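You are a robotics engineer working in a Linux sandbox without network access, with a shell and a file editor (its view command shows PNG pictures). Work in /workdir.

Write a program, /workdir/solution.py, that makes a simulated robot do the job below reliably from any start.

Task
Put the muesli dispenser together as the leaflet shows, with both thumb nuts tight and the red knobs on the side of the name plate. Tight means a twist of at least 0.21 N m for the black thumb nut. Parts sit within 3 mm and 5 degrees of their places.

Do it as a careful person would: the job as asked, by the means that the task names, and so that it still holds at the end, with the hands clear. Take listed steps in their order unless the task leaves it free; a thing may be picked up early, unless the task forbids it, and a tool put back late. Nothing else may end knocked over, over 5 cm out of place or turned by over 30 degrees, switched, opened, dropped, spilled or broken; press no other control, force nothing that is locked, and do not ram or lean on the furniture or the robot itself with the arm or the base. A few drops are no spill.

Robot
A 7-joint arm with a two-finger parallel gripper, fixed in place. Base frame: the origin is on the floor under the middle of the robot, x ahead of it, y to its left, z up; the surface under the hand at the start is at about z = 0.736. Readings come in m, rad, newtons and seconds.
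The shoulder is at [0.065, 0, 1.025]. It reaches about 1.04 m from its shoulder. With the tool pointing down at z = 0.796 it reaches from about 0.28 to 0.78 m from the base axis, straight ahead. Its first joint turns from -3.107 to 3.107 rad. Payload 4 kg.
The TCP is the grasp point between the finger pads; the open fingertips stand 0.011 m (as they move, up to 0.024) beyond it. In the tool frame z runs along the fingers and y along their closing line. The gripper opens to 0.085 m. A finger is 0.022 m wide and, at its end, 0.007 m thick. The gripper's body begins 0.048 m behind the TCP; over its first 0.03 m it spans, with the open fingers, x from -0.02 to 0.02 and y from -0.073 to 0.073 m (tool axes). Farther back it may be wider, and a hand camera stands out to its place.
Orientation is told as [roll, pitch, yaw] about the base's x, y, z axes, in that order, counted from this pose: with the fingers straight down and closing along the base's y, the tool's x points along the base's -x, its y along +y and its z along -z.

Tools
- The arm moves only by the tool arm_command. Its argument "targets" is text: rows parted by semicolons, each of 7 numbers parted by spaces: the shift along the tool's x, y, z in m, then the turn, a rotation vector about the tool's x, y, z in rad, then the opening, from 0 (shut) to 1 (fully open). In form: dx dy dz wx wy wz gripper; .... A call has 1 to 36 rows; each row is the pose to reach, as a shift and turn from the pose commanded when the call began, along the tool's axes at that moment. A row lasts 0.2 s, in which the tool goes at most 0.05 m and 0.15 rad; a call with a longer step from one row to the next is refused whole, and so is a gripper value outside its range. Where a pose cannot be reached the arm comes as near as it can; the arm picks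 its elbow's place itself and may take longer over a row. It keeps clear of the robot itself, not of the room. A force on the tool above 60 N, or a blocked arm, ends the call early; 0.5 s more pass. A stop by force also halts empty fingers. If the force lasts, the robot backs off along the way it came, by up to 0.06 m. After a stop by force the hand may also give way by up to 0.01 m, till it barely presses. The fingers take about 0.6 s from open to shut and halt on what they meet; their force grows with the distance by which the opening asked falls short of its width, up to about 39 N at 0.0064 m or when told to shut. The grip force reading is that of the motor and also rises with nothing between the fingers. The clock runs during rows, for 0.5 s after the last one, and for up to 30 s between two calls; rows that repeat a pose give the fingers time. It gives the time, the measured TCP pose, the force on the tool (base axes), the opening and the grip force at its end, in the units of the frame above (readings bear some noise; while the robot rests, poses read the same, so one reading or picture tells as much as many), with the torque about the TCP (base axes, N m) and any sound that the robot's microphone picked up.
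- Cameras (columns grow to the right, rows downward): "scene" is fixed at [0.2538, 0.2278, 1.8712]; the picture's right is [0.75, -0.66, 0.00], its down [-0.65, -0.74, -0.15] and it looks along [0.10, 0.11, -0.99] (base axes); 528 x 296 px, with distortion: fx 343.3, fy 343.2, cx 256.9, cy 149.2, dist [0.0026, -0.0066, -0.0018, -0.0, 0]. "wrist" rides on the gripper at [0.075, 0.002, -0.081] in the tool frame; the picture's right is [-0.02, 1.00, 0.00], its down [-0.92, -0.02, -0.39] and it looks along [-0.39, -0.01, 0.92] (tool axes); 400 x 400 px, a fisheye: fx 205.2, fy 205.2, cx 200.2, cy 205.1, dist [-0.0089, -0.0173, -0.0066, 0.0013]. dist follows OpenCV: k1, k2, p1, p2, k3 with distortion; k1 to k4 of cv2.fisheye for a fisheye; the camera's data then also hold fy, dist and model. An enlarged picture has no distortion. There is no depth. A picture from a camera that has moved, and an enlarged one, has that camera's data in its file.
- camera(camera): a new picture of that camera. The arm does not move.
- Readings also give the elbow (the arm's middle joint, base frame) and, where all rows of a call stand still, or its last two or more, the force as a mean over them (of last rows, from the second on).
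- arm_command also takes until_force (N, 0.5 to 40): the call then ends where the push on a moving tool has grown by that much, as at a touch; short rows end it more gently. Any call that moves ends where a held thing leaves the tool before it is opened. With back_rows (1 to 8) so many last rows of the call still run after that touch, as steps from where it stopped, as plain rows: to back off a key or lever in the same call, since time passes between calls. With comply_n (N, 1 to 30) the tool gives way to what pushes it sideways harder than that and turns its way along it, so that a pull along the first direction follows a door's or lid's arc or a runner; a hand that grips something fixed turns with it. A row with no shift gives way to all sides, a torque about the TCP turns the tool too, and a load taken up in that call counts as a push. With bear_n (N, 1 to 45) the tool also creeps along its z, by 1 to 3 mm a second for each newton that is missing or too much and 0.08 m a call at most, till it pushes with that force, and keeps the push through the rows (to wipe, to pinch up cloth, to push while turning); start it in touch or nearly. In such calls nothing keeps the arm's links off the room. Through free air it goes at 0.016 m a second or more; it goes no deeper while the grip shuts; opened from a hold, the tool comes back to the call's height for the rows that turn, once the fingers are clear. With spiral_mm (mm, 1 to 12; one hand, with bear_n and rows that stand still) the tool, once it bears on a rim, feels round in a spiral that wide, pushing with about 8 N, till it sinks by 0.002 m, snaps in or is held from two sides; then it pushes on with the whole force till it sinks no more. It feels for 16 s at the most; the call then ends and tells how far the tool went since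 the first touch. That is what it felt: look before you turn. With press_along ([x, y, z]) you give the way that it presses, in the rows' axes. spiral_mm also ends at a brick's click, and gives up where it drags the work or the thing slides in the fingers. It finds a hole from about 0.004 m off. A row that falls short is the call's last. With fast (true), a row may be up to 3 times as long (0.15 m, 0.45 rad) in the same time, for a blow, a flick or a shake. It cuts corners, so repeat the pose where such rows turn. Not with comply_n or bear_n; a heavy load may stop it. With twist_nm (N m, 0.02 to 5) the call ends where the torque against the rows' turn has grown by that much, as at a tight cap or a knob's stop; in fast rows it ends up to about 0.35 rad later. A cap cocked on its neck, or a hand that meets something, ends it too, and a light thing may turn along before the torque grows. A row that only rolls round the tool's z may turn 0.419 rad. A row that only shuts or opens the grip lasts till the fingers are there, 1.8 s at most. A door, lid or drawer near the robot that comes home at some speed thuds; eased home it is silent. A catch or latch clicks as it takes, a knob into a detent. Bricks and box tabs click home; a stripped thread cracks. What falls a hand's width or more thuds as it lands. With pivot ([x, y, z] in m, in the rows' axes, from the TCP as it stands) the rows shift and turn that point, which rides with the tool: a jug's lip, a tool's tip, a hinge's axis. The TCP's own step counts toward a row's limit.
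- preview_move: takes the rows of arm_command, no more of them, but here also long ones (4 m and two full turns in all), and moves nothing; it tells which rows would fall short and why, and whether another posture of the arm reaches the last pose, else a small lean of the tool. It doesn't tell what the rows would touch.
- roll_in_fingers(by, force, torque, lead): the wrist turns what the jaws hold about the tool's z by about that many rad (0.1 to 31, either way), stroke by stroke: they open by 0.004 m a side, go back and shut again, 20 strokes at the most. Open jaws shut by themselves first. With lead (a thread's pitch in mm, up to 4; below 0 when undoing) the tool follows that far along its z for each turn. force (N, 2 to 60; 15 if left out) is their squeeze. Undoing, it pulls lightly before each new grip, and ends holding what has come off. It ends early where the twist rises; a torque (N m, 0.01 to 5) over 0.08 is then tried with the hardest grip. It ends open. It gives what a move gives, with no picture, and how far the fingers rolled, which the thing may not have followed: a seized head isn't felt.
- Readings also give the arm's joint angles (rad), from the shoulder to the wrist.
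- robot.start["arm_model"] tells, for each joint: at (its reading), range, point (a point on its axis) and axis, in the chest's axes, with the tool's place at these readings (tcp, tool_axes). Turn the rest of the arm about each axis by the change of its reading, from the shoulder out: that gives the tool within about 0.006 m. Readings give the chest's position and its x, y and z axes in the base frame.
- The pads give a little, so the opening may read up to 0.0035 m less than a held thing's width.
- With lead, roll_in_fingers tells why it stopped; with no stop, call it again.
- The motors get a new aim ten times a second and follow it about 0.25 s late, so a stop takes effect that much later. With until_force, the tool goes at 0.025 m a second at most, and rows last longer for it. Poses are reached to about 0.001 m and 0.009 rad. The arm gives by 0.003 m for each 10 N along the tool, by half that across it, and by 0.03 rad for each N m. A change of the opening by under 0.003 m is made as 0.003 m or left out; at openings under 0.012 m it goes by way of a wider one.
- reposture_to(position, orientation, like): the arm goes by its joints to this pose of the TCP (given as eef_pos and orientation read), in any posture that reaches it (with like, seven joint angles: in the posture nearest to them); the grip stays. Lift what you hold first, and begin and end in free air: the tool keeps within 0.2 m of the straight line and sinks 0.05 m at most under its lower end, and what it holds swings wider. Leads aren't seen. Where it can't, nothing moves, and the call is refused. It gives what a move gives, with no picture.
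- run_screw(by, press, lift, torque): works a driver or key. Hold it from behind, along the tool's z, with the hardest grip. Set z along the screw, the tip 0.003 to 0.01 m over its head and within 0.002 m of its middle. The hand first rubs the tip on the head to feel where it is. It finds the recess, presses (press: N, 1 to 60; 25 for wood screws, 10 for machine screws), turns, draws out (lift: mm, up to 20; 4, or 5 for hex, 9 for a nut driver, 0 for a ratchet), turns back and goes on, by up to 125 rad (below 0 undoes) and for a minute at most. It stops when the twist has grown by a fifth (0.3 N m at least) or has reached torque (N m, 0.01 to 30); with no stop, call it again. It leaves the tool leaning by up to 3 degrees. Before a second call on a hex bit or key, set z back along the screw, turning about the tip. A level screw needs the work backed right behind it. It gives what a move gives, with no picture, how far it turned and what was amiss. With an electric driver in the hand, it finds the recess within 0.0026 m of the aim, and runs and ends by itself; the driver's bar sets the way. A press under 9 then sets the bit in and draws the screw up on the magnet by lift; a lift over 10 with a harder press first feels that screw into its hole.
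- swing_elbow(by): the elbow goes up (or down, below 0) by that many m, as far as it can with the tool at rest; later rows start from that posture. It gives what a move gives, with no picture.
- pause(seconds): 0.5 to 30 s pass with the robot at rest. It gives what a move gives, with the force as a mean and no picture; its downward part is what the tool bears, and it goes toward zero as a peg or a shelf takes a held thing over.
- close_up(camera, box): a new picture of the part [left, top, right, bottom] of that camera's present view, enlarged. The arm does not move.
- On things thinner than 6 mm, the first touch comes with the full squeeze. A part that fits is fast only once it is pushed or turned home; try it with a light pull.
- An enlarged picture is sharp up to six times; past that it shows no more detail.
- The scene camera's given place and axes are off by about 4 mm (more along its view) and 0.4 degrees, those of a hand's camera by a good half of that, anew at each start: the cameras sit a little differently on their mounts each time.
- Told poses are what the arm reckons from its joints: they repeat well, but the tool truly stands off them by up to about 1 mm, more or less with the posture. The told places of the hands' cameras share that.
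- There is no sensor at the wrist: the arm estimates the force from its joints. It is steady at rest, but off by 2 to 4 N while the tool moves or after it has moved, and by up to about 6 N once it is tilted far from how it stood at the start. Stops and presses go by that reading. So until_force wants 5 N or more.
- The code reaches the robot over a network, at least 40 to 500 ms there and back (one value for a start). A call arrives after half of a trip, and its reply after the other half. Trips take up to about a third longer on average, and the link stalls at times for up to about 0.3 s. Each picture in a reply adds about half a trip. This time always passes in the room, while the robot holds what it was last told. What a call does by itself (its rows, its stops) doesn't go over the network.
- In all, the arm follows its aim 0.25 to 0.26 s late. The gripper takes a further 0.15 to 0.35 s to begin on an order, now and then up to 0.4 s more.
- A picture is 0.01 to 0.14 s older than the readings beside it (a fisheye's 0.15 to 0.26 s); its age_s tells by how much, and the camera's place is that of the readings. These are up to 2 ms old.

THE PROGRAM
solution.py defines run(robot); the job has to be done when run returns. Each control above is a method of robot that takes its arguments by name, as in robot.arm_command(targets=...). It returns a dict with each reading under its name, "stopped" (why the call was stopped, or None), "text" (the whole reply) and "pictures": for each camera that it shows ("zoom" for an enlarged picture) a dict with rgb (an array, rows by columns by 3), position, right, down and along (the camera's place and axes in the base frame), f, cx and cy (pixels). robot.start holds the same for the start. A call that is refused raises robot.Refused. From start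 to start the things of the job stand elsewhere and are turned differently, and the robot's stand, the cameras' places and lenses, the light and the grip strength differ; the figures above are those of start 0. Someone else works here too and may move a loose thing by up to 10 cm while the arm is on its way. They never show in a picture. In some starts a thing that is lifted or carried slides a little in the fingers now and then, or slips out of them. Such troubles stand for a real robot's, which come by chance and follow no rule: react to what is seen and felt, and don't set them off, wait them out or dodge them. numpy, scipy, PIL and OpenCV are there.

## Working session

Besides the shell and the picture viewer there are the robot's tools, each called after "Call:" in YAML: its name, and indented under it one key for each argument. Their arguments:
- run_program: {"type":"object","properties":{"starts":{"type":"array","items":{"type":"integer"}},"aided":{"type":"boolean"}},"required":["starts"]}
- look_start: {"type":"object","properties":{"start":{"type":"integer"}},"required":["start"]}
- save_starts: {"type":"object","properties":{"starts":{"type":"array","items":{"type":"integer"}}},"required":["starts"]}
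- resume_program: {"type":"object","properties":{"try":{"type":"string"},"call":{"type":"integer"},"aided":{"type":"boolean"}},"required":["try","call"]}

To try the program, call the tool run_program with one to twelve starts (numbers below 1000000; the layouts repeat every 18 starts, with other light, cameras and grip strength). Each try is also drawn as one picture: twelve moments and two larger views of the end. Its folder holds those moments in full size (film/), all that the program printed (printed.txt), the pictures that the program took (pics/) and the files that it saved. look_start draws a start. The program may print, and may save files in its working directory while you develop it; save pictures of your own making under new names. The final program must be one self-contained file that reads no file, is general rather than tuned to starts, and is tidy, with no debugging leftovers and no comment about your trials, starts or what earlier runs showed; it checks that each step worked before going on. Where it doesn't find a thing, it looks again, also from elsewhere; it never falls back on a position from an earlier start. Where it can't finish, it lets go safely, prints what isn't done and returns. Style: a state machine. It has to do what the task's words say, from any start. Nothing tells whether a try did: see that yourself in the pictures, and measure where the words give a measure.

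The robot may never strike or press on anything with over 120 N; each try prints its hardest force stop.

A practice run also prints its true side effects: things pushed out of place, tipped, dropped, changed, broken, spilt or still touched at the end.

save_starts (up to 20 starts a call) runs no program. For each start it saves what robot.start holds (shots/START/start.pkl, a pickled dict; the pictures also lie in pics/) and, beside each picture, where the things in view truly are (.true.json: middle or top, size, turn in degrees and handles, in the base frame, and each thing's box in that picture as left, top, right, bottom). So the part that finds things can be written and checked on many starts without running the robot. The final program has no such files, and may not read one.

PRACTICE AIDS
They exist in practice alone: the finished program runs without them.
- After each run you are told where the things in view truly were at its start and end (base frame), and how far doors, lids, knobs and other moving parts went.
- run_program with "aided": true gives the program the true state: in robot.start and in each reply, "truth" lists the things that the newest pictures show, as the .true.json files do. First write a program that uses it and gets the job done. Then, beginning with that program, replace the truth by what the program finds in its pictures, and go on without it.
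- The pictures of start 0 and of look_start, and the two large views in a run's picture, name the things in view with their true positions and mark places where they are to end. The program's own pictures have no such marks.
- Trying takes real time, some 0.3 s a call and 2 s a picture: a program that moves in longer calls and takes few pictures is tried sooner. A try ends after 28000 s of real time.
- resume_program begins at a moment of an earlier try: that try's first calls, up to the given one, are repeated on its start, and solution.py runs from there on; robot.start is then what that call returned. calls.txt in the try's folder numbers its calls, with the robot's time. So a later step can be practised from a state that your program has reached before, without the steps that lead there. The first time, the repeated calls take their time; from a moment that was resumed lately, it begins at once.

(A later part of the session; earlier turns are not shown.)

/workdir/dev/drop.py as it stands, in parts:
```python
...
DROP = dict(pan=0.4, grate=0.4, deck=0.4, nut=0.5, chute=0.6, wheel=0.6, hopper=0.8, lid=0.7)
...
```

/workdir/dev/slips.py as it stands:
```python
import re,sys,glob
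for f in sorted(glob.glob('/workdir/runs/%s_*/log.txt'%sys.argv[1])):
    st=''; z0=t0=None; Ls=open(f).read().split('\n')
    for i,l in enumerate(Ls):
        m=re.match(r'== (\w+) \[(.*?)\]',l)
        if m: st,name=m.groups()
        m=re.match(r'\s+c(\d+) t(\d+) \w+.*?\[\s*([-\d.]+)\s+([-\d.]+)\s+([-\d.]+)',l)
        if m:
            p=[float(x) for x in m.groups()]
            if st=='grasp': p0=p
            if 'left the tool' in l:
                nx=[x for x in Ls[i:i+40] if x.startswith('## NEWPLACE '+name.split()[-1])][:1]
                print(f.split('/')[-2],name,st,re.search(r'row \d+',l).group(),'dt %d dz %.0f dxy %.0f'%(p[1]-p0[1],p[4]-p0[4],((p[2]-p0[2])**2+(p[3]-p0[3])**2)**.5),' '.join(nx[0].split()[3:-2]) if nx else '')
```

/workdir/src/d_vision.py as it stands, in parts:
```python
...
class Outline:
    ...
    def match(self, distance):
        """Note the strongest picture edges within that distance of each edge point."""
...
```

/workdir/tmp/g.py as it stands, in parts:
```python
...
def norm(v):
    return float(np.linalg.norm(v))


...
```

Call:
run_program:
  starts: [162,181,185,187,189,190,192,193,194,195,196,197]
  aided: true

```text
start 162: the program ran to its end; ended at 1860 s after 949 calls; force stops 0; side effects: md hopper0 was dropped, not set down; md deck was dropped, not set down; md lid1 was dropped, not set down; md chute0 was dropped, not set down; picture: runs/022_start162/film.png
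truly, at the start (base frame, m): muesli dispenser base middle [0.434, 0.416, 0.81], turned -33.0 degrees; crumb pan middle [0.097, 0.465, 0.745], turned -49.0 degrees; wire grate middle [0.521, 0.098, 0.752], turned -58.0 degrees; dispenser deck middle [0.334, 0.282, 0.741], turned 160.0 degrees; portion chute middle [0.324, 0.624, 0.781], turned -127.0 degrees; paddle wheel middle [0.055, 0.697, 0.754], turned -166.0 degrees; muesli hopper middle [0.216, 0.684, 0.804], turned -48.0 degrees; muesli hopper lid middle [0.201, 0.55, 0.754], turned -2.0 degrees; portion chute middle [0.683, 0.059, 0.781], turned -175.0 degrees; paddle wheel middle [0.56, 0.211, 0.754], turned -144.0 degrees; muesli hopper middle [0.8, 0.356, 0.804], turned 71.0 degrees; muesli hopper lid middle [0.727, 0.189, 0.754], turned 24.0 degrees; black thumb nut middle [0.154, 0.764, 0.744], turned 10.0 degrees; black thumb nut middle [0.446, 0.047, 0.744], turned -69.0 degrees
truly, at the end (base frame, m): muesli dispenser base middle [0.433, 0.416, 0.81], turned -33.0 degrees; crumb pan middle [0.434, 0.416, 0.759], turned -33.0 degrees; wire grate middle [0.433, 0.417, 0.77], turned -33.0 degrees; dispenser deck middle [0.433, 0.415, 0.87], turned 146.0 degrees; portion chute middle [0.482, 0.383, 0.892], turned -34.0 degrees; paddle wheel middle [0.475, 0.371, 0.901], turned 146.0 degrees; muesli hopper middle [0.481, 0.382, 0.994], turned -7.0 degrees; muesli hopper lid middle [0.384, 0.447, 1.072], turned -31.0 degrees; portion chute middle [0.384, 0.447, 0.892], turned 146.0 degrees; paddle wheel middle [0.377, 0.436, 0.901], turned 146.0 degrees; muesli hopper middle [0.384, 0.448, 0.994], turned 92.0 degrees; muesli hopper lid middle [0.482, 0.382, 1.072], turned 54.0 degrees; black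 thumb nut middle [0.546, 0.342, 0.89], turned 142.0 degrees; black thumb nut middle [0.321, 0.49, 0.891], turned 165.0 degrees
bring: test drop
bring: test drop
The fingers slip on the left nut before the twist reads 0.25 N m.
The fingers slip on the right nut before the twist reads 0.25 N m.
bring: test drop
bring: test drop
bring: test drop
set_down: there is no free way
bring: test drop
bring: test drop
bring: test drop
The dispenser is put together.

start 181: the program ran to its end; ended at 1898 s after 1075 calls; force stops 0; side effects: md hopper0 on the floor; md pan was dropped, not set down; md hopper0 was dropped, not set down; md hopper1 was dropped, not set down; md chute0 was dropped, not set down; md grate was dropped, not set down; picture: runs/022_start181/film.png
truly, at the start (base frame, m): muesli dispenser base middle [0.602, 0.315, 0.819], turned 31.0 degrees; crumb pan middle [0.231, 0.412, 0.756], turned -56.0 degrees; wire grate middle [0.694, -0.062, 0.762], turned -51.0 degrees; dispenser deck middle [0.411, 0.195, 0.752], turned -49.0 degrees; portion chute middle [0.421, 0.425, 0.791], turned -147.0 degrees; paddle wheel middle [0.076, 0.602, 0.765], turned -68.0 degrees; muesli hopper middle [0.472, 0.543, 0.813], turned -89.0 degrees; muesli hopper lid middle [0.322, 0.548, 0.764], turned -147.0 degrees; portion chute middle [0.806, 0.276, 0.791], turned -70.0 degrees; paddle wheel middle [0.772, 0.078, 0.765], turned -52.0 degrees; muesli hopper middle [0.877, 0.143, 0.813], turned 96.0 degrees; muesli hopper lid middle [0.674, 0.177, 0.764], turned -36.0 degrees; black thumb nut middle [0.185, 0.645, 0.755], turned 96.0 degrees; black thumb nut middle [0.577, 0.061, 0.755], turned 110.0 degrees
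truly, at the end (base frame, m): muesli dispenser base middle [0.602, 0.314, 0.819], turned 31.0 degrees; crumb pan middle [0.601, 0.314, 0.769], turned -149.0 degrees; wire grate middle [0.602, 0.315, 0.78], turned 30.0 degrees; dispenser deck middle [0.602, 0.314, 0.879], turned 31.0 degrees; portion chute middle [0.553, 0.284, 0.901], turned 31.0 degrees; paddle wheel middle [0.657, 0.332, 0.91], turned 30.0 degrees; muesli hopper middle [-0.538, 0.683, 0.073], turned 173.0 degrees; muesli hopper lid middle [0.322, 0.548, 0.764], turned -147.0 degrees; portion chute middle [0.651, 0.344, 0.901], turned 30.0 degrees; paddle wheel middle [0.559, 0.274, 0.91], turned 30.0 degrees; muesli hopper middle [0.651, 0.343, 1.001], turned 158.0 degrees; muesli hopper lid middle [0.65, 0.344, 1.077], turned -49.0 degrees; black thumb nut middle [0.721, 0.378, 0.895], turned -10.0 degrees; black thumb nut middle [0.488, 0.246, 0.9], turned -44.0 degrees
bring: test drop
bring: test drop
The fingers slip on the left nut before the twist reads 0.25 N m.
bring: test drop
approach: the nut is not where it was
find_parts: not in sight: nut
find_parts: not in sight: nut
approach: the nut is not where it was
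bring: test drop
bring: test drop
find_parts: not in sight: hopper
find_parts: not in sight: hopper
find_parts: not in sight: hopper
find_parts: not in sight: hopper
find_parts: not in sight: hopper
find_parts: not in sight: hopper
find_parts: not in sight: hopper
bring: test drop
lift: the part is not seen in the fingers
set_down: stopped in row 17: the held thing left the tool; the commanded pose is now the measured one
The dispenser is put together.

start 185: the program ran to its end; ended at 1477 s after 762 calls; force stops 0; side effects: none; picture: runs/022_start185/film.png
truly, at the start (base frame, m): muesli dispenser base middle [0.512, 0.026, 0.809], turned -86.0 degrees; crumb pan middle [0.276, 0.331, 0.747], turned 105.0 degrees; wire grate middle [0.412, -0.406, 0.754], turned 95.0 degrees; dispenser deck middle [0.359, -0.002, 0.743], turned -79.0 degrees; portion chute middle [0.544, 0.361, 0.781], turned 154.0 degrees; paddle wheel middle [0.4, 0.402, 0.756], turned 168.0 degrees; muesli hopper middle [0.678, 0.42, 0.803], turned -132.0 degrees; muesli hopper lid middle [0.43, 0.265, 0.756], turned -78.0 degrees; portion chute middle [0.658, -0.053, 0.781], turned -176.0 degrees; paddle wheel middle [0.518, -0.382, 0.756], turned 0.0 degrees; muesli hopper middle [0.655, -0.364, 0.803], turned 16.0 degrees; muesli hopper lid middle [0.586, -0.227, 0.756], turned -71.0 degrees; black thumb nut middle [0.6, 0.182, 0.746], turned 9.0 degrees; black thumb nut middle [0.723, -0.223, 0.746], turned -176.0 degrees
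truly, at the end (base frame, m): muesli dispenser base middle [0.512, 0.026, 0.809], turned -86.0 degrees; crumb pan middle [0.512, 0.027, 0.76], turned -86.0 degrees; wire grate middle [0.512, 0.026, 0.771], turned -85.0 degrees; dispenser deck middle [0.512, 0.026, 0.867], turned -86.0 degrees; portion chute middle [0.508, 0.081, 0.888], turned 95.0 degrees; paddle wheel middle [0.42, -0.332, 0.756], turned 107.0 degrees; muesli hopper middle [0.508, 0.081, 0.985], turned -127.0 degrees; muesli hopper lid middle [0.508, 0.081, 1.059], turned -104.0 degrees; portion chute middle [0.516, -0.029, 0.888], turned -86.0 degrees; paddle wheel middle [0.495, 0.08, 0.896], turned -85.0 degrees; muesli hopper middle [0.516, -0.029, 0.985], turned -73.0 degrees; muesli hopper lid middle [0.516, -0.029, 1.059], turned -65.0 degrees; black thumb nut middle [0.503, 0.154, 0.884], turned 4.0 degrees; black thumb nut middle [0.521, -0.102, 0.885], turned 34.0 degrees
bring: test drop
The fingers slip on the left nut before the twist reads 0.25 N m.
bring: test drop
The fingers slip on the right nut before the twist reads 0.25 N m.
bring: test drop
lift: stopped in row 6: the held thing left the tool; the commanded pose is now the measured one
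lift: stopped in row 5: the held thing left the tool; the commanded pose is now the measured one
bring: test drop
bring: test drop
bring: test drop
bring: test drop
The dispenser is put together.

start 187: the program ran to its end; ended at 1508 s after 774 calls; force stops 0; side effects: md lid1 was dropped, not set down; md hopper1 was dropped, not set down; md deck was dropped, not set down; md nut0 was dropped, not set down; picture: runs/022_start187/film.png
truly, at the start (base frame, m): muesli dispenser base middle [0.475, -0.234, 0.801], turned 80.0 degrees; crumb pan middle [0.347, 0.096, 0.741], turned -100.0 degrees; wire grate middle [0.275, -0.458, 0.748], turned -89.0 degrees; dispenser deck middle [0.321, -0.196, 0.738], turned -100.0 degrees; portion chute middle [0.67, -0.033, 0.775], turned -22.0 degrees; paddle wheel middle [0.477, 0.206, 0.75], turned 75.0 degrees; muesli hopper middle [0.743, 0.065, 0.796], turned 45.0 degrees; muesli hopper lid middle [0.554, 0.06, 0.75], turned -102.0 degrees; portion chute middle [0.578, -0.471, 0.775], turned 179.0 degrees; paddle wheel middle [0.359, -0.649, 0.75], turned 3.0 degrees; muesli hopper middle [0.539, -0.636, 0.796], turned 131.0 degrees; muesli hopper lid middle [0.422, -0.482, 0.75], turned -102.0 degrees; black thumb nut middle [0.716, 0.177, 0.74], turned 178.0 degrees; black thumb nut middle [0.68, -0.527, 0.74], turned 173.0 degrees
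truly, at the end (base frame, m): muesli dispenser base middle [0.475, -0.234, 0.801], turned 80.0 degrees; crumb pan middle [0.475, -0.235, 0.754], turned 80.0 degrees; wire grate middle [0.476, -0.235, 0.764], turned 81.0 degrees; dispenser deck middle [0.475, -0.235, 0.858], turned -100.0 degrees; portion chute middle [0.484, -0.182, 0.878], turned -100.0 degrees; paddle wheel middle [0.496, -0.185, 0.886], turned 80.0 degrees; muesli hopper middle [0.743, 0.065, 0.796], turned 45.0 degrees; muesli hopper lid middle [0.555, 0.06, 0.75], turned -102.0 degrees; portion chute middle [0.473, 0.041, 0.763], turned -88.0 degrees; paddle wheel middle [0.331, -0.622, 0.75], turned 130.0 degrees; muesli hopper middle [0.483, -0.183, 0.972], turned 169.0 degrees; muesli hopper lid middle [0.484, -0.182, 1.044], turned -81.0 degrees; black thumb nut middle [0.694, -0.07, 0.745], turned -56.0 degrees; black thumb nut middle [0.496, -0.111, 0.875], turned 58.0 degrees
bring: test drop
approach: the deck is not where it was
bring: test drop
bring: test drop
plan: there is no way to take the left nut
plan: there is no way to take the left nut
find_parts: not in sight: nut
find_parts: not in sight: nut
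find_parts: not in sight: nut
The fingers slip on the right nut before the twist reads 0.25 N m.
bring: test drop
grasp: the fingers missed
plan: there is no way to take the left chute
plan: there is no way to take the left chute
plan: there is no way to take the left chute
bring: test drop
bring: test drop
The dispenser is put together.

start 189: the program ran to its end; ended at 1434 s after 802 calls; force stops 0; side effects: md pan was dropped, not set down; md grate was dropped, not set down; md lid1 was dropped, not set down; picture: runs/022_start189/film.png
truly, at the start (base frame, m): muesli dispenser base middle [0.551, 0.161, 0.814], turned -74.0 degrees; crumb pan middle [0.311, 0.406, 0.75], turned -79.0 degrees; wire grate middle [0.499, -0.266, 0.756], turned 150.0 degrees; dispenser deck middle [0.375, 0.012, 0.746], turned 109.0 degrees; portion chute middle [0.692, 0.159, 0.785], turned 39.0 degrees; paddle wheel middle [0.478, 0.545, 0.759], turned -80.0 degrees; muesli hopper middle [0.62, 0.495, 0.808], turned 138.0 degrees; muesli hopper lid middle [0.484, 0.38, 0.758], turned -74.0 degrees; portion chute middle [0.681, -0.082, 0.785], turned -76.0 degrees; paddle wheel middle [0.669, -0.331, 0.759], turned -176.0 degrees; muesli hopper middle [0.79, -0.195, 0.808], turned 138.0 degrees; muesli hopper lid middle [0.561, -0.073, 0.758], turned -71.0 degrees; black thumb nut middle [0.327, 0.634, 0.749], turned -59.0 degrees; black thumb nut middle [0.738, -0.055, 0.749], turned -44.0 degrees
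truly, at the end (base frame, m): muesli dispenser base middle [0.551, 0.161, 0.814], turned -74.0 degrees; crumb pan middle [0.551, 0.16, 0.763], turned -74.0 degrees; wire grate middle [0.551, 0.161, 0.774], turned -74.0 degrees; dispenser deck middle [0.552, 0.161, 0.874], turned 106.0 degrees; portion chute middle [0.568, 0.106, 0.896], turned 106.0 degrees; paddle wheel middle [0.554, 0.102, 0.905], turned -74.0 degrees; muesli hopper middle [0.568, 0.106, 0.996], turned 16.0 degrees; muesli hopper lid middle [0.569, 0.105, 1.073], turned -122.0 degrees; portion chute middle [0.536, 0.216, 0.896], turned -74.0 degrees; paddle wheel middle [0.522, 0.212, 0.905], turned -74.0 degrees; muesli hopper middle [0.535, 0.215, 0.996], turned 149.0 degrees; muesli hopper lid middle [0.536, 0.216, 1.073], turned -49.0 degrees; black thumb nut middle [0.589, 0.033, 0.892], turned 137.0 degrees; black thumb nut middle [0.514, 0.289, 0.892], turned -42.0 degrees
bring: test drop
bring: test drop
bring: test drop
The fingers slip on the left nut before the twist reads 0.25 N m.
The fingers slip on the right nut before the twist reads 0.25 N m.
bring: test drop
bring: test drop
bring: test drop
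bring: test drop
bring: test drop
bring: test drop
The dispenser is put together.

start 190: the program ran to its end; ended at 1949 s after 993 calls; force stops 0; side effects: none; picture: runs/022_start190/film.png
truly, at the start (base frame, m): muesli dispenser base middle [0.593, 0.107, 0.82], turned -78.0 degrees; crumb pan middle [0.388, 0.394, 0.757], turned -91.0 degrees; wire grate middle [0.474, -0.24, 0.764], turned 98.0 degrees; dispenser deck middle [0.446, 0.041, 0.753], turned -95.0 degrees; portion chute middle [0.725, 0.164, 0.792], turned -79.0 degrees; paddle wheel middle [0.396, 0.606, 0.766], turned 135.0 degrees; muesli hopper middle [0.618, 0.558, 0.814], turned 93.0 degrees; muesli hopper lid middle [0.62, 0.414, 0.766], turned -122.0 degrees; portion chute middle [0.743, -0.101, 0.792], turned 70.0 degrees; paddle wheel middle [0.647, -0.259, 0.766], turned 122.0 degrees; muesli hopper middle [0.802, -0.259, 0.814], turned 26.0 degrees; muesli hopper lid middle [0.629, -0.118, 0.766], turned -97.0 degrees; black thumb nut middle [0.275, 0.523, 0.756], turned -77.0 degrees; black thumb nut middle [0.694, -0.192, 0.756], turned -136.0 degrees
truly, at the end (base frame, m): muesli dispenser base middle [0.593, 0.107, 0.82], turned -78.0 degrees; crumb pan middle [0.593, 0.106, 0.771], turned 101.0 degrees; wire grate middle [0.593, 0.106, 0.781], turned 101.0 degrees; dispenser deck middle [0.593, 0.107, 0.878], turned -79.0 degrees; portion chute middle [0.581, 0.161, 0.9], turned -79.0 degrees; paddle wheel middle [0.591, 0.05, 0.908], turned -79.0 degrees; muesli hopper middle [0.604, 0.051, 0.998], turned -73.0 degrees; muesli hopper lid middle [0.582, 0.162, 1.073], turned -139.0 degrees; portion chute middle [0.604, 0.051, 0.9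], turned 101.0 degrees; paddle wheel middle [0.569, 0.159, 0.908], turned -79.0 degrees; muesli hopper middle [0.582, 0.161, 0.998], turned 65.0 degrees; muesli hopper lid middle [0.613, 0.046, 1.079], turned -88.0 degrees; black thumb nut middle [0.567, 0.234, 0.898], turned 70.0 degrees
bring: test drop
The fingers slip on the left nut before the twist reads 0.25 N m.
The fingers slip on the right nut before the twist reads 0.25 N m.
bring: test drop
bring: test drop
bring: test drop
bring: test drop
bring: test drop
find_parts: not in sight: lid
approach: the lid is not where it was
find_parts: not in sight: lid
find_parts: not in sight: lid
find_parts: not in sight: lid
find_parts: not in sight: lid
find_parts: not in sight: lid
find_parts: not in sight: lid
find_parts: not in sight: lid
The dispenser is put together.

start 192: the program ran to its end; ended at 1700 s after 923 calls; force stops 0; side effects: md hopper0 on the floor; picture: runs/022_start192/film.png
truly, at the start (base frame, m): muesli dispenser base middle [0.457, 0.333, 0.809], turned -47.0 degrees; crumb pan middle [0.126, 0.493, 0.746], turned -69.0 degrees; wire grate middle [0.472, 0.014, 0.753], turned -53.0 degrees; dispenser deck middle [0.297, 0.257, 0.742], turned -41.0 degrees; portion chute middle [0.283, 0.533, 0.781], turned 26.0 degrees; paddle wheel middle [0.286, 0.618, 0.755], turned 135.0 degrees; muesli hopper middle [0.388, 0.643, 0.803], turned 38.0 degrees; muesli hopper lid middle [0.138, 0.705, 0.755], turned 41.0 degrees; portion chute middle [0.724, 0.207, 0.781], turned -13.0 degrees; paddle wheel middle [0.657, -0.016, 0.755], turned 134.0 degrees; muesli hopper middle [0.79, 0.093, 0.803], turned -153.0 degrees; muesli hopper lid middle [0.608, 0.134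, 0.755], turned 0.0 degrees; black thumb nut middle [0.434, 0.729, 0.745], turned 9.0 degrees; black thumb nut middle [0.676, -0.157, 0.745], turned 89.0 degrees
truly, at the end (base frame, m): muesli dispenser base middle [0.457, 0.332, 0.809], turned -47.0 degrees; crumb pan middle [0.458, 0.332, 0.759], turned 133.0 degrees; wire grate middle [0.457, 0.333, 0.77], turned 132.0 degrees; dispenser deck middle [0.457, 0.332, 0.868], turned -47.0 degrees; portion chute middle [0.419, 0.373, 0.89], turned -47.0 degrees; paddle wheel middle [0.408, 0.364, 0.898], turned -47.0 degrees; muesli hopper middle [0.533, -0.412, 0.046], turned -76.0 degrees; muesli hopper lid middle [0.138, 0.705, 0.755], turned 41.0 degrees; portion chute middle [0.495, 0.29, 0.89], turned -47.0 degrees; paddle wheel middle [0.486, 0.281, 0.898], turned 133.0 degrees; muesli hopper middle [0.495, 0.29, 0.989], turned -17.0 degrees; muesli hopper lid middle [0.495, 0.29, 1.065], turned 24.0 degrees; black thumb nut middle [0.546, 0.236, 0.888], turned 162.0 degrees; black thumb nut middle [0.367, 0.429, 0.888], turned 100.0 degrees
bring: stopped in row 4: the held thing left the tool; the commanded pose is now the measured one
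bring: test drop
The fingers slip on the left nut before the twist reads 0.25 N m.
The fingers slip on the right nut before the twist reads 0.25 N m.
bring: test drop
bring: test drop
bring: test drop
set_down: stopped in row 23: the held thing left the tool; the commanded pose is now the measured one
bring: test drop
find_parts: not in sight: hopper
find_parts: not in sight: hopper
find_parts: not in sight: hopper
find_parts: not in sight: hopper
find_parts: not in sight: hopper
find_parts: not in sight: hopper
find_parts: not in sight: hopper
bring: test drop
bring: test drop
The dispenser is put together.

start 193: the program ran to its end; ended at 1847 s after 915 calls; force stops 0; side effects: none; picture: runs/022_start193/film.png
truly, at the start (base frame, m): muesli dispenser base middle [0.453, -0.241, 0.817], turned -112.0 degrees; crumb pan middle [0.392, 0.118, 0.752], turned -113.0 degrees; wire grate middle [0.218, -0.482, 0.759], turned -108.0 degrees; dispenser deck middle [0.294, -0.186, 0.748], turned -110.0 degrees; portion chute middle [0.645, -0.165, 0.788], turned 43.0 degrees; paddle wheel middle [0.579, 0.187, 0.761], turned 51.0 degrees; muesli hopper middle [0.698, 0.171, 0.811], turned -22.0 degrees; muesli hopper lid middle [0.537, 0.02, 0.761], turned -115.0 degrees; portion chute middle [0.616, -0.258, 0.788], turned -140.0 degrees; paddle wheel middle [0.407, -0.65, 0.761], turned 179.0 degrees; muesli hopper middle [0.529, -0.607, 0.811], turned -137.0 degrees; muesli hopper lid middle [0.375, -0.456, 0.761], turned -123.0 degrees; black thumb nut middle [0.501, 0.261, 0.751], turned -103.0 degrees; black thumb nut middle [0.317, -0.7, 0.751], turned -129.0 degrees
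truly, at the end (base frame, m): muesli dispenser base middle [0.453, -0.241, 0.817], turned -112.0 degrees; crumb pan middle [0.453, -0.243, 0.766], turned 68.0 degrees; wire grate middle [0.453, -0.242, 0.777], turned -112.0 degrees; dispenser deck middle [0.453, -0.242, 0.877], turned -113.0 degrees; portion chute middle [0.431, -0.295, 0.899], turned 68.0 degrees; paddle wheel middle [0.419, -0.29, 0.908], turned -112.0 degrees; muesli hopper middle [0.432, -0.296, 1.0], turned -161.0 degrees; muesli hopper lid middle [0.476, -0.19, 1.078], turned -135.0 degrees; portion chute middle [0.475, -0.189, 0.899], turned -113.0 degrees; paddle wheel middle [0.462, -0.183, 0.908], turned -113.0 degrees; muesli hopper middle [0.475, -0.189, 1.0], turned -116.0 degrees; muesli hopper lid middle [0.432, -0.296, 1.078], turned -96.0 degrees; black thumb nut middle [0.479, 0.055, 0.756], turned 79.0 degrees; black thumb nut middle [0.504, -0.117, 0.897], turned 100.0 degrees
bring: test drop
bring: test drop
approach: the nut is not where it was
The fingers slip on the left nut before the twist reads 0.25 N m.
plan: there is no way to take the right nut
find_parts: not in sight: nut
find_parts: not in sight: nut
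approach: the nut is not where it was
plan: there is no way to take the right nut
bring: test drop
bring: test drop
bring: test drop
bring: test drop
approach: the lid is not where it was
The dispenser is put together.

start 194: the program ran to its end; ended at 1563 s after 914 calls; force stops 0; side effects: md hopper0 on the floor; picture: runs/022_start194/film.png
truly, at the start (base frame, m): muesli dispenser base middle [0.487, 0.348, 0.806], turned -47.0 degrees; crumb pan middle [0.138, 0.412, 0.745], turned 132.0 degrees; wire grate middle [0.529, -0.007, 0.751], turned -48.0 degrees; dispenser deck middle [0.349, 0.214, 0.741], turned -52.0 degrees; portion chute middle [0.177, 0.647, 0.778], turned 111.0 degrees; paddle wheel middle [0.214, 0.56, 0.753], turned -62.0 degrees; muesli hopper middle [0.398, 0.737, 0.8], turned -102.0 degrees; muesli hopper lid middle [0.296, 0.475, 0.753], turned -38.0 degrees; portion chute middle [0.72, 0.277, 0.778], turned -81.0 degrees; paddle wheel middle [0.747, 0.02, 0.753], turned 105.0 degrees; muesli hopper middle [0.852, 0.214, 0.8], turned 58.0 degrees; muesli hopper lid middle [0.64, 0.187, 0.753], turned -157.0 degrees; black thumb nut middle [0.529, 0.534, 0.744], turned 156.0 degrees; black thumb nut middle [0.624, 0.029, 0.744], turned 164.0 degrees
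truly, at the end (base frame, m): muesli dispenser base middle [0.487, 0.348, 0.806], turned -47.0 degrees; crumb pan middle [0.488, 0.348, 0.758], turned 133.0 degrees; wire grate middle [0.487, 0.348, 0.768], turned 133.0 degrees; dispenser deck middle [0.487, 0.348, 0.863], turned -47.0 degrees; portion chute middle [0.45, 0.388, 0.883], turned 134.0 degrees; paddle wheel middle [0.44, 0.38, 0.892], turned -46.0 degrees; muesli hopper middle [-0.01, 0.403, 0.043], turned -155.0 degrees; muesli hopper lid middle [0.525, 0.308, 1.052], turned -68.0 degrees; portion chute middle [0.525, 0.308, 0.883], turned -47.0 degrees; paddle wheel middle [0.515, 0.3, 0.892], turned -47.0 degrees; muesli hopper middle [0.525, 0.308, 0.979], turned -82.0 degrees; muesli hopper lid middle [0.64, 0.187, 0.753], turned -157.0 degrees; black thumb nut middle [0.4, 0.44, 0.881], turned 124.0 degrees; black thumb nut middle [0.574, 0.256, 0.882], turned -107.0 degrees
bring: test drop
lift: stopped in row 7: the held thing left the tool; the commanded pose is now the measured one
The fingers slip on the left nut before the twist reads 0.25 N m.
bring: test drop
The fingers slip on the right nut before the twist reads 0.25 N m.
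bring: test drop
bring: test drop
bring: test drop
find_parts: not in sight: hopper
find_parts: not in sight: hopper
find_parts: not in sight: hopper
find_parts: not in sight: hopper
find_parts: not in sight: hopper
find_parts: not in sight: hopper
find_parts: not in sight: hopper
bring: test drop
bring: test drop
The dispenser is put together.

start 195: the program ran to its end; ended at 1560 s after 967 calls; force stops 0; side effects: md nut1 was dropped, not set down; picture: runs/022_start195/film.png
truly, at the start (base frame, m): muesli dispenser base middle [0.38, 0.429, 0.807], turned -36.0 degrees; crumb pan middle [0.007, 0.512, 0.747], turned -44.0 degrees; wire grate middle [0.591, 0.033, 0.754], turned 131.0 degrees; dispenser deck middle [0.255, 0.287, 0.743], turned 137.0 degrees; portion chute middle [0.363, 0.636, 0.781], turned 85.0 degrees; paddle wheel middle [-0.111, 0.678, 0.756], turned -4.0 degrees; muesli hopper middle [0.127, 0.805, 0.802], turned 122.0 degrees; muesli hopper lid middle [0.178, 0.626, 0.755], turned -144.0 degrees; portion chute middle [0.468, 0.505, 0.781], turned -39.0 degrees; paddle wheel middle [0.739, 0.136, 0.756], turned -127.0 degrees; muesli hopper middle [0.726, 0.354, 0.802], turned -23.0 degrees; muesli hopper lid middle [0.498, 0.201, 0.755], turned -65.0 degrees; black thumb nut middle [0.092, 0.645, 0.746], turned 125.0 degrees; black thumb nut middle [0.408, 0.147, 0.746], turned 48.0 degrees
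truly, at the end (base frame, m): muesli dispenser base middle [0.38, 0.429, 0.807], turned -36.0 degrees; crumb pan middle [0.184, 0.448, 0.757], turned -38.0 degrees; wire grate middle [0.591, 0.033, 0.754], turned 131.0 degrees; dispenser deck middle [0.379, 0.429, 0.864], turned 144.0 degrees; portion chute middle [0.423, 0.397, 0.884], turned 144.0 degrees; paddle wheel middle [0.329, 0.451, 0.893], turned -36.0 degrees; muesli hopper middle [0.337, 0.462, 0.979], turned 81.0 degrees; muesli hopper lid middle [0.337, 0.461, 1.051], turned -164.0 degrees; portion chute middle [0.336, 0.461, 0.884], turned -36.0 degrees; paddle wheel middle [0.416, 0.388, 0.893], turned -36.0 degrees; muesli hopper middle [0.423, 0.396, 0.979], turned 150.0 degrees; muesli hopper lid middle [0.423, 0.397, 1.051], turned -43.0 degrees; black thumb nut middle [0.279, 0.504, 0.883], turned -93.0 degrees
bring: test drop
grasp: something is in the fingers' way
grasp: something is in the fingers' way
grasp: something is in the fingers' way
grasp: something is in the fingers' way
bring: test drop
The fingers slip on the left nut before the twist reads 0.25 N m.
bring: test drop
find_parts: not in sight: nut
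find_parts: not in sight: nut
find_parts: not in sight: nut
find_parts: not in sight: nut
find_parts: not in sight: nut
find_parts: not in sight: nut
find_parts: not in sight: nut
bring: test drop
grasp: the fingers missed
bring: test drop
bring: test drop
bring: test drop
bring: test drop
The dispenser is put together.

start 196: the program ran to its end; ended at 1274 s after 684 calls; force stops 0; side effects: none; picture: runs/022_start196/film.png
truly, at the start (base frame, m): muesli dispenser base middle [0.375, 0.383, 0.801], turned -43.0 degrees; crumb pan middle [0.067, 0.449, 0.741], turned 155.0 degrees; wire grate middle [0.569, 0.036, 0.747], turned -40.0 degrees; dispenser deck middle [0.28, 0.273, 0.737], turned -39.0 degrees; portion chute middle [-0.055, 0.564, 0.774], turned 28.0 degrees; paddle wheel middle [0.315, 0.666, 0.75], turned 87.0 degrees; muesli hopper middle [0.196, 0.737, 0.795], turned 19.0 degrees; muesli hopper lid middle [0.235, 0.546, 0.749], turned -28.0 degrees; portion chute middle [0.5, 0.502, 0.774], turned -137.0 degrees; paddle wheel middle [0.845, 0.191, 0.75], turned 49.0 degrees; muesli hopper middle [0.721, 0.088, 0.795], turned -144.0 degrees; muesli hopper lid middle [0.557, 0.197, 0.749], turned -57.0 degrees; black thumb nut middle [0.138, 0.627, 0.74], turned 52.0 degrees; black thumb nut middle [0.434, 0.108, 0.74], turned -85.0 degrees
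truly, at the end (base frame, m): muesli dispenser base middle [0.375, 0.383, 0.801], turned -43.0 degrees; crumb pan middle [0.375, 0.384, 0.754], turned 138.0 degrees; wire grate middle [0.375, 0.384, 0.764], turned -43.0 degrees; dispenser deck middle [0.375, 0.383, 0.857], turned -42.0 degrees; portion chute middle [0.335, 0.42, 0.878], turned -42.0 degrees; paddle wheel middle [0.326, 0.411, 0.886], turned -42.0 degrees; muesli hopper middle [0.414, 0.346, 0.972], turned 139.0 degrees; muesli hopper lid middle [0.336, 0.42, 1.044], turned -41.0 degrees; portion chute middle [0.414, 0.347, 0.878], turned 138.0 degrees; paddle wheel middle [0.406, 0.338, 0.886], turned -42.0 degrees; muesli hopper middle [0.335, 0.421, 0.972], turned -95.0 degrees; muesli hopper lid middle [0.414, 0.347, 1.044], turned -23.0 degrees; black thumb nut middle [0.283, 0.467, 0.876], turned 170.0 degrees; black thumb nut middle [0.467, 0.299, 0.876], turned 173.0 degrees
bring: test drop
The fingers slip on the left nut before the twist reads 0.25 N m.
bring: test drop
bring: test drop
bring: test drop
bring: test drop
bring: test drop
The dispenser is put together.

start 197: the program ran to its end; ended at 1665 s after 883 calls; force stops 0; side effects: md hopper1 is still touched; md chute0 was dropped, not set down; md hopper1 was dropped, not set down; picture: runs/022_start197/film.png
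truly, at the start (base frame, m): muesli dispenser base middle [0.496, 0.062, 0.818], turned -79.0 degrees; crumb pan middle [0.271, 0.315, 0.756], turned -79.0 degrees; wire grate middle [0.394, -0.295, 0.763], turned 99.0 degrees; dispenser deck middle [0.355, -0.009, 0.752], turned -92.0 degrees; portion chute middle [0.605, 0.225, 0.791], turned -11.0 degrees; paddle wheel middle [0.387, 0.477, 0.765], turned 66.0 degrees; muesli hopper middle [0.574, 0.474, 0.812], turned -90.0 degrees; muesli hopper lid middle [0.406, 0.317, 0.765], turned -85.0 degrees; portion chute middle [0.668, -0.095, 0.791], turned 76.0 degrees; paddle wheel middle [0.574, -0.318, 0.765], turned 35.0 degrees; muesli hopper middle [0.68, -0.195, 0.812], turned 24.0 degrees; muesli hopper lid middle [0.526, -0.162, 0.765], turned 178.0 degrees; black thumb nut middle [0.305, 0.499, 0.755], turned 73.0 degrees; black thumb nut middle [0.617, -0.389, 0.755], turned -119.0 degrees
truly, at the end (base frame, m): muesli dispenser base middle [0.496, 0.062, 0.818], turned -79.0 degrees; crumb pan middle [0.496, 0.062, 0.77], turned 101.0 degrees; wire grate middle [0.495, 0.062, 0.78], turned 101.0 degrees; dispenser deck middle [0.497, 0.061, 0.876], turned -79.0 degrees; portion chute middle [0.486, 0.116, 0.897], turned -79.0 degrees; paddle wheel middle [0.497, 0.004, 0.906], turned 103.0 degrees; muesli hopper middle [0.486, 0.116, 0.995], turned -69.0 degrees; muesli hopper lid middle [0.486, 0.117, 1.069], turned -118.0 degrees; portion chute middle [0.508, 0.007, 0.897], turned -77.0 degrees; paddle wheel middle [0.476, 0.114, 0.906], turned -79.0 degrees; muesli hopper middle [0.084, 0.166, 0.787], turned 60.0 degrees; muesli hopper lid middle [0.527, -0.163, 0.765], turned 178.0 degrees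; black thumb nut middle [0.521, -0.064, 0.897], turned -174.0 degrees; black thumb nut middle [0.471, 0.188, 0.897], turned 132.0 degrees
bring: test drop
The fingers slip on the left nut before the twist reads 0.25 N m.
The fingers slip on the right nut before the twist reads 0.25 N m.
bring: test drop
bring: test drop
bring: test drop
bring: test drop
bring: test drop
find_parts: not in sight: hopper
find_parts: not in sight: hopper
find_parts: not in sight: hopper
find_parts: not in sight: hopper
find_parts: not in sight: hopper
find_parts: not in sight: hopper
The dispenser is put together.
```

```bash
cd /workdir && python3 dev/slips.py '0*' | cut -c1-220
```

```text
010_start2 grate set_down row 5 dt 4 dz 32 dxy 1 
014_start18 pan lift row 6 dt 1 dz 60 dxy 1 [ 89. 459. 745.] yaw -48.0 tilt 0
014_start18 deck bring row 12 dt 6 dz 177 dxy 168 [427. 359. 819.] yaw 171.0 tilt 38
014_start23 pan bring row 19 dt 8 dz 170 dxy 175 [380. 297. 764.] yaw 49.0 tilt 19
015_start108 right nut start_thread row 5 dt 20 dz 149 dxy 566 [700. 383. 749.] yaw -163.0 tilt 90
015_start111 pan align row 6 dt 14 dz 34 dxy 377 [637. 243. 771.] yaw -85.0 tilt 0
015_start115 grate set_down row 12 dt 46 dz 34 dxy 3 [ 276. -463. 748.] yaw -89.0 tilt 0
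016_start108 right lid lift row 6 dt 2 dz 59 dxy 1 [715. 183. 754.] yaw 27.0 tilt 0
016_start108 right lid lift row 7 dt 2 dz 61 dxy 0 [715. 183. 754.] yaw 27.0 tilt 0
016_start108 right lid bring row 19 dt 9 dz 371 dxy 149 [617. 258. 754.] yaw 35.0 tilt 0
016_start111 pan bring row 23 dt 8 dz 137 dxy 376 [656. 239. 777.] yaw -87.0 tilt 0
016_start111 pan lift row 14 dt 3 dz 60 dxy 1 [656. 239. 777.] yaw -87.0 tilt 0
016_start111 right nut lift row 7 dt 2 dz 60 dxy 1 [419. 608. 756.] yaw -108.0 tilt 0
016_start114 right wheel lift row 6 dt 2 dz 54 dxy 0 [502. 196. 985.] yaw -62.0 tilt 0
017_start115 grate bring row 5 dt 4 dz 158 dxy 0 [ 236. -488. 748.] yaw -87.0 tilt 0
017_start115 right chute bring row 9 dt 4 dz 170 dxy 21 [704. -54. 777.] yaw -16.0 tilt 36
017_start122 grate lift row 6 dt 1 dz 56 dxy 1 [509. 256. 937.] yaw 103.0 tilt 17
017_start122 left nut set_down row 5 dt 5 dz 29 dxy 1 [503. 31. 748.] yaw -123.0 tilt 90
018_start131 right wheel lift row 7 dt 2 dz 61 dxy 0 [410. 407. 756.] yaw 148.0 tilt 0
018_start131 right wheel bring row 31 dt 10 dz 191 dxy 240 
018_start131 right hopper bring row 20 dt 8 dz 370 dxy 226 [522. 372. 786.] yaw -161.0 tilt 90
018_start135 right wheel lift row 6 dt 2 dz 55 dxy 1 [ 676. -322. 759.] yaw 176.0 tilt 0
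018_start136 right lid bring row 12 dt 7 dz 352 dxy 111 [548. 361. 766.] yaw -127.0 tilt 0
018_start137 left wheel set_down row 16 dt 7 dz 179 dxy 80 [ 567. -247. 750.] yaw 160.0 tilt 120
018_start137 right hopper lift row 6 dt 2 dz 58 dxy 0 [ 975. -236. 780.] yaw -1.0 tilt 90
018_start138 left wheel bring row 6 dt 5 dz 162 dxy 1 [672. 79. 755.] yaw -57.0 tilt 180
018_start138 left wheel bring row 7 dt 4 dz 169 dxy 3 [353. 720. 757.] yaw 58.0 tilt 90
019_start146 left wheel bring row 14 dt 6 dz 186 dxy 80 
019_start146 left lid lift row 6 dt 1 dz 56 dxy 0 
019_start148 pan lift row 6 dt 1 dz 58 dxy 2 [359. 87. 754.] yaw -111.0 tilt 0
019_start148 deck lift row 6 dt 2 dz 59 dxy 1 
019_start148 right chute bring row 13 dt 6 dz 169 dxy 83 [ 622. -315. 773.] yaw 93.0 tilt 90
019_start150 pan bring row 23 dt 10 dz 147 dxy 384 
019_start150 deck bring row 6 dt 6 dz 170 dxy 1 [344. 132. 753.] yaw -64.0 tilt 0
019_start150 left lid lift row 6 dt 2 dz 55 dxy 0 
019_start150 left lid bring row 9 dt 7 dz 278 dxy 1 [ 460. 299. 1106.] yaw -68.0 tilt 0
019_start152 left chute lift row 7 dt 2 dz 59 dxy 1 [677. 278. 767.] yaw 74.0 tilt 90
020_start165 left chute lift row 6 dt 2 dz 58 dxy 1 [360. 580. 776.] yaw -116.0 tilt 90
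020_start168 left lid bring row 7 dt 7 dz 220 dxy 0 [ 460. 298. 1106.] yaw -68.0 tilt 1
020_start170 right wheel bring row 5 dt 4 dz 153 dxy 1 [ 731. -107. 757.] yaw -176.0 tilt 0
020_start170 right lid bring row 5 dt 5 dz 164 dxy 0 [782. 88. 757.] yaw -62.0 tilt 0
020_start170 right lid bring row 6 dt 5 dz 202 dxy 3 [782. 88. 757.] yaw -62.0 tilt 0
020_start173 right hopper bring row 7 dt 11 dz 210 dxy 22 [ 914. -211. 782.] yaw -19.0 tilt 62
020_start173 left lid bring row 5 dt 6 dz 164 dxy 1 [420. 306. 750.] yaw -60.0 tilt 0
022_start181 right hopper set_down row 17 dt 7 dz 250 dxy 55 [600. 88. 796.] yaw -117.0 tilt 90
022_start185 right wheel lift row 6 dt 2 dz 58 dxy 1 [368. 414. 756.] yaw 173.0 tilt 60
022_start185 right wheel lift row 5 dt 2 dz 52 dxy 0 [341. 402. 756.] yaw -5.0 tilt 120
022_start192 deck bring row 4 dt 4 dz 135 dxy 1 [293. 258. 742.] yaw -40.0 tilt 0
022_start192 right wheel set_down row 23 dt 8 dz 177 dxy 21 [767. -63. 755.] yaw 115.0 tilt 180
022_start194 left nut lift row 7 dt 2 dz 60 dxy 0 [591. 41. 744.] yaw -22.0 tilt 180
```

```bash
cd /workdir && cat > dev/drops.py <<'EOF'
import re,glob,sys,numpy as np
rows=[]
for f in sorted(sum([glob.glob(f'/workdir/runs/{p}/log.txt') for p in sys.argv[2:]],[])):
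    Ls=open(f).read().split('\n')
    for i,l in enumerate(Ls):
        m=re.match(r'## DROP (.*) share (\S+) height (\S+) at \[(.*)\]',l)
        if not m: continue
        name=m.group(1);k=name.split()[-1];p=np.array(m.group(4).split(),float);res='?';q=None;tilt=None
        for l2 in Ls[i+1:]:
            n=re.match(r'## NEWPLACE %s \[(.*)\] yaw \S+ tilt (\S+)'%k,l2)
            if n and q is None: q=np.array(n.group(1).split(),float);tilt=n.group(2)
            if l2.startswith('## SKIP'): res='FAIL';break
            if 'ACCEPT' in l2: res='ok';break
        rows.append((k,int(m.group(3)),f.split('/')[-2],name,res,None if q is None else int(np.linalg.norm((q-p)[:2])),tilt))
for r in sorted(rows,key=lambda r:r[:2]):
    if r[0] in sys.argv[1]: print(*r)
import collections
print(collections.Counter((r[0],r[4]) for r in rows))
EOF
python3 dev/drops.py hopper,nut '017*' '019*' '022*'
```

```text
hopper 59 017_start123 left hopper FAIL 216 90
hopper 59 017_start123 right hopper FAIL 548 97
hopper 59 019_start146 right hopper ok None None
hopper 59 022_start185 left hopper ok 168 90
hopper 59 022_start185 right hopper ok 262 90
hopper 59 022_start189 left hopper ok 126 90
hopper 59 022_start194 left hopper FAIL 359 93
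hopper 59 022_start194 right hopper ok 87 62
hopper 60 017_start113 left hopper FAIL 142 90
hopper 60 017_start119 left hopper FAIL 135 90
hopper 60 019_start147 left hopper ok None None
hopper 60 022_start192 left hopper FAIL 365 72
hopper 60 022_start192 right hopper ok 142 90
hopper 60 022_start193 right hopper ok 138 90
hopper 60 022_start195 left hopper ok 67 64
hopper 61 017_start115 left hopper FAIL 145 90
hopper 170 022_start181 left hopper FAIL 212 89
hopper 174 019_start152 left hopper FAIL 222 124
hopper 174 022_start187 right hopper ok 222 90
hopper 196 017_start118 left hopper FAIL 185 62
hopper 206 019_start148 left hopper ok 156 90
hopper 215 019_start150 left hopper ok 235 90
hopper 215 022_start162 left hopper ok 193 69
hopper 215 022_start181 right hopper ok 91 73
hopper 215 022_start193 left hopper ok 103 63
hopper 216 017_start119 right hopper ok 161 62
hopper 216 019_start153 left hopper ok 167 90
hopper 218 022_start197 left hopper ok 196 12
hopper 219 019_start144 left hopper ok None None
hopper 230 017_start121 right hopper FAIL 349 55
hopper 240 019_start144 right hopper ok None None
hopper 282 022_start196 right hopper ok 124 62
hopper 291 019_start145 right hopper ok 289 67
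hopper 291 022_start195 right hopper ok 353 180
hopper 368 022_start197 right hopper FAIL 463 102
hopper 371 022_start190 right hopper ok 97 74
nut 60 017_start113 left nut ok 49 0
nut 60 017_start113 right nut ok 234 1
nut 60 017_start121 left nut FAIL 119 90
nut 60 017_start123 right nut ok 65 0
nut 60 019_start145 left nut ok 46 180
nut 60 019_start148 right nut ok 185 0
nut 60 022_start181 right nut FAIL 10 0
nut 60 022_start185 right nut ok 236 0
nut 60 022_start197 left nut ok 35 0
nut 61 022_start194 right nut ok 260 0
nut 161 019_start153 left nut FAIL 992 69
nut 169 017_start120 right nut FAIL 189 90
nut 169 019_start147 left nut ok 165 0
nut 170 017_start118 left nut ok 0 0
nut 170 019_start147 right nut FAIL 40 180
nut 170 022_start195 right nut FAIL 498 110
nut 170 022_start196 right nut ok 0 0
nut 171 019_start146 right nut FAIL 116 180
nut 171 019_start152 right nut ok 153 0
nut 171 022_start187 left nut FAIL 13 90
nut 171 022_start189 left nut ok 54 180
nut 172 019_start144 left nut ok 0 0
nut 173 019_start144 right nut FAIL None None
nut 173 022_start193 left nut ok 86 90
nut 175 022_start192 left nut ok 182 23
Counter({('chute', 'ok'): 30, ('wheel', 'ok'): 24, ('hopper', 'ok'): 24, ('lid', 'ok'): 22, ('nut', 'ok'): 16, ('hopper', 'FAIL'): 12, ('pan', 'ok'): 11, ('grate', 'ok'): 10, ('deck', 'ok'): 9, ('nut', 'FAIL'): 9, ('chute', 'FAIL'): 7, ('grate', 'FAIL'): 2, ('pan', 'FAIL'): 2, ('lid', 'FAIL'): 1, ('wheel', 'FAIL'): 1})
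```

```bash
cd /workdir && for r in 022_start194 022_start192 022_start181 022_start197; do echo "== $r"; grep -A45 "## DROP.*hopper" runs/$r/log.txt | grep -E "DROP|NEWPLACE hopper|heard" | cut -c1-150 | head -9; done
```

```text
== 022_start194
## DROP left hopper share 0.00 height 59 at [397.2 735.7 859.5]
## NEWPLACE hopper [733. 864. 119.] yaw 38.0 tilt 93 call 528
   c528 t823 arm_ [426.5 700.  925.6] F [1. 0. 1.] Tz 0.17 w0.0 g27 q3567 [-0.2  0.3  1.2 -0.4]  EXTRA {'heard': 'thud'}
## NEWPLACE hopper [446. 614.  43.] yaw 25.0 tilt 90 call 529
   c529 t824 arm_ [426.5 700.  925.6] F [1. 0. 1.] Tz 0.17 w20.9 g0 q3567 [-0.2  0.3  1.2 -0.4]  EXTRA {'heard': 'thud'}
## NEWPLACE hopper [ 87. 448.  43.] yaw 25.0 tilt 90 call 530
## NEWPLACE hopper [ -4. 406.  43.] yaw -155.0 tilt 90 call 531
## NEWPLACE hopper [-10. 403.  43.] yaw -155.0 tilt 90 call 533
## DROP right hopper share 0.00 height 59 at [849.  213.7 859.8]
== 022_start192
## DROP left hopper share 0.00 height 60 at [178.  409.2 862.2]
## NEWPLACE hopper [305.  66.  81.] yaw -19.0 tilt 72 call 566
   c566 t931 arm_ [219.7 388.3 926.8] F [-1. -2. -1.] Tz -0.11 w20.8 g0 q3567 [ 0.1 -0.   1.  -0.1]  EXTRA {'heard': 'thud'}
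## NEWPLACE hopper [ 500. -276.   46.] yaw 104.0 tilt 90 call 567
## NEWPLACE hopper [ 528. -389.   46.] yaw 104.0 tilt 90 call 568
## NEWPLACE hopper [ 529. -393.   46.] yaw -76.0 tilt 90 call 569
## NEWPLACE hopper [ 533. -412.   46.] yaw -76.0 tilt 90 call 570
## DROP right hopper share 0.00 height 60 at [788.4  93.3 863.1]
## NEWPLACE hopper [787. -49. 786.] yaw 178.0 tilt 90 call 808
== 022_start181
## DROP left hopper share 0.43 height 170 at [415.1 459.8 983.2]
## NEWPLACE hopper [219. 377. 796.] yaw 97.0 tilt 89 call 663
   c663 t1067 arm_ [ 370.5  472.6 1049. ] F [-1. -0.  1.] Tz -0.18 w14.8 g0 q3567 [-0.5  0.3  1.6  0.1]  EXTRA {'heard': 'thud'}
## NEWPLACE hopper [-208.  463.  154.] yaw 169.0 tilt 167 call 664
   c664 t1069 arm_ [ 370.5  472.6 1048.9] F [-1. -0.  1.] Tz -0.18 w0.0 g33 q3567 [-0.5  0.3  1.6  0.1]  EXTRA {'heard': 'thud, thud'}
## NEWPLACE hopper [-538.  683.   73.] yaw 173.0 tilt 180 call 665
   c665 t1071 arm_ [ 370.5  472.6 1048.9] F [-1. -0.  1.] Tz -0.18 w20.8 g0 q3567 [-0.5  0.3  1.6  0.1]  EXTRA {'heard': 'thud'}
## DROP right hopper share 0.62 height 215 at [ 813.   213.5 1028.9]
   c903 t1579 arm_ [ 791.1  256.2 1097.8] F [-1. -4. -0.] Tz 0.22 w14.8 g0 q3567 [-0.4  0.3  1.3 -0.1]  EXTRA {'heard': 'thud'}
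== 022_start197
## DROP left hopper share 0.83 height 218 at [ 553.4   57.6 1028.9]
## NEWPLACE hopper [528. 252. 819.] yaw -93.0 tilt 12 call 543
   c543 t883 arm_ [ 541.7  101.4 1093.3] F [1. 1. 0.] Tz -0.15 w14.8 g0 q3567 [-0.   0.   1.5  0. ]  EXTRA {'heard': 'thud, thud'}
## NEWPLACE hopper [577. 477. 813.] yaw -90.0 tilt 0 call 544
## NEWPLACE hopper [524. 381. 795.] yaw 49.0 tilt 90 call 544
## DROP right hopper share 0.78 height 368 at [ 513.8   13.4 1179.9]
## NEWPLACE hopper [ 82. 183. 796.] yaw 51.0 tilt 102 call 656
   c656 t1107 arm_ [ 509.8  -31.6 1244.3] F [0. 1. 0.] Tz -0.10 w14.8 g0 q3567 [-0.5  0.2  2.  -0.1]  EXTRA {'heard': 'thud, thud'}
## NEWPLACE hopper [ 84. 165. 787.] yaw 60.0 tilt 90 call 657
```

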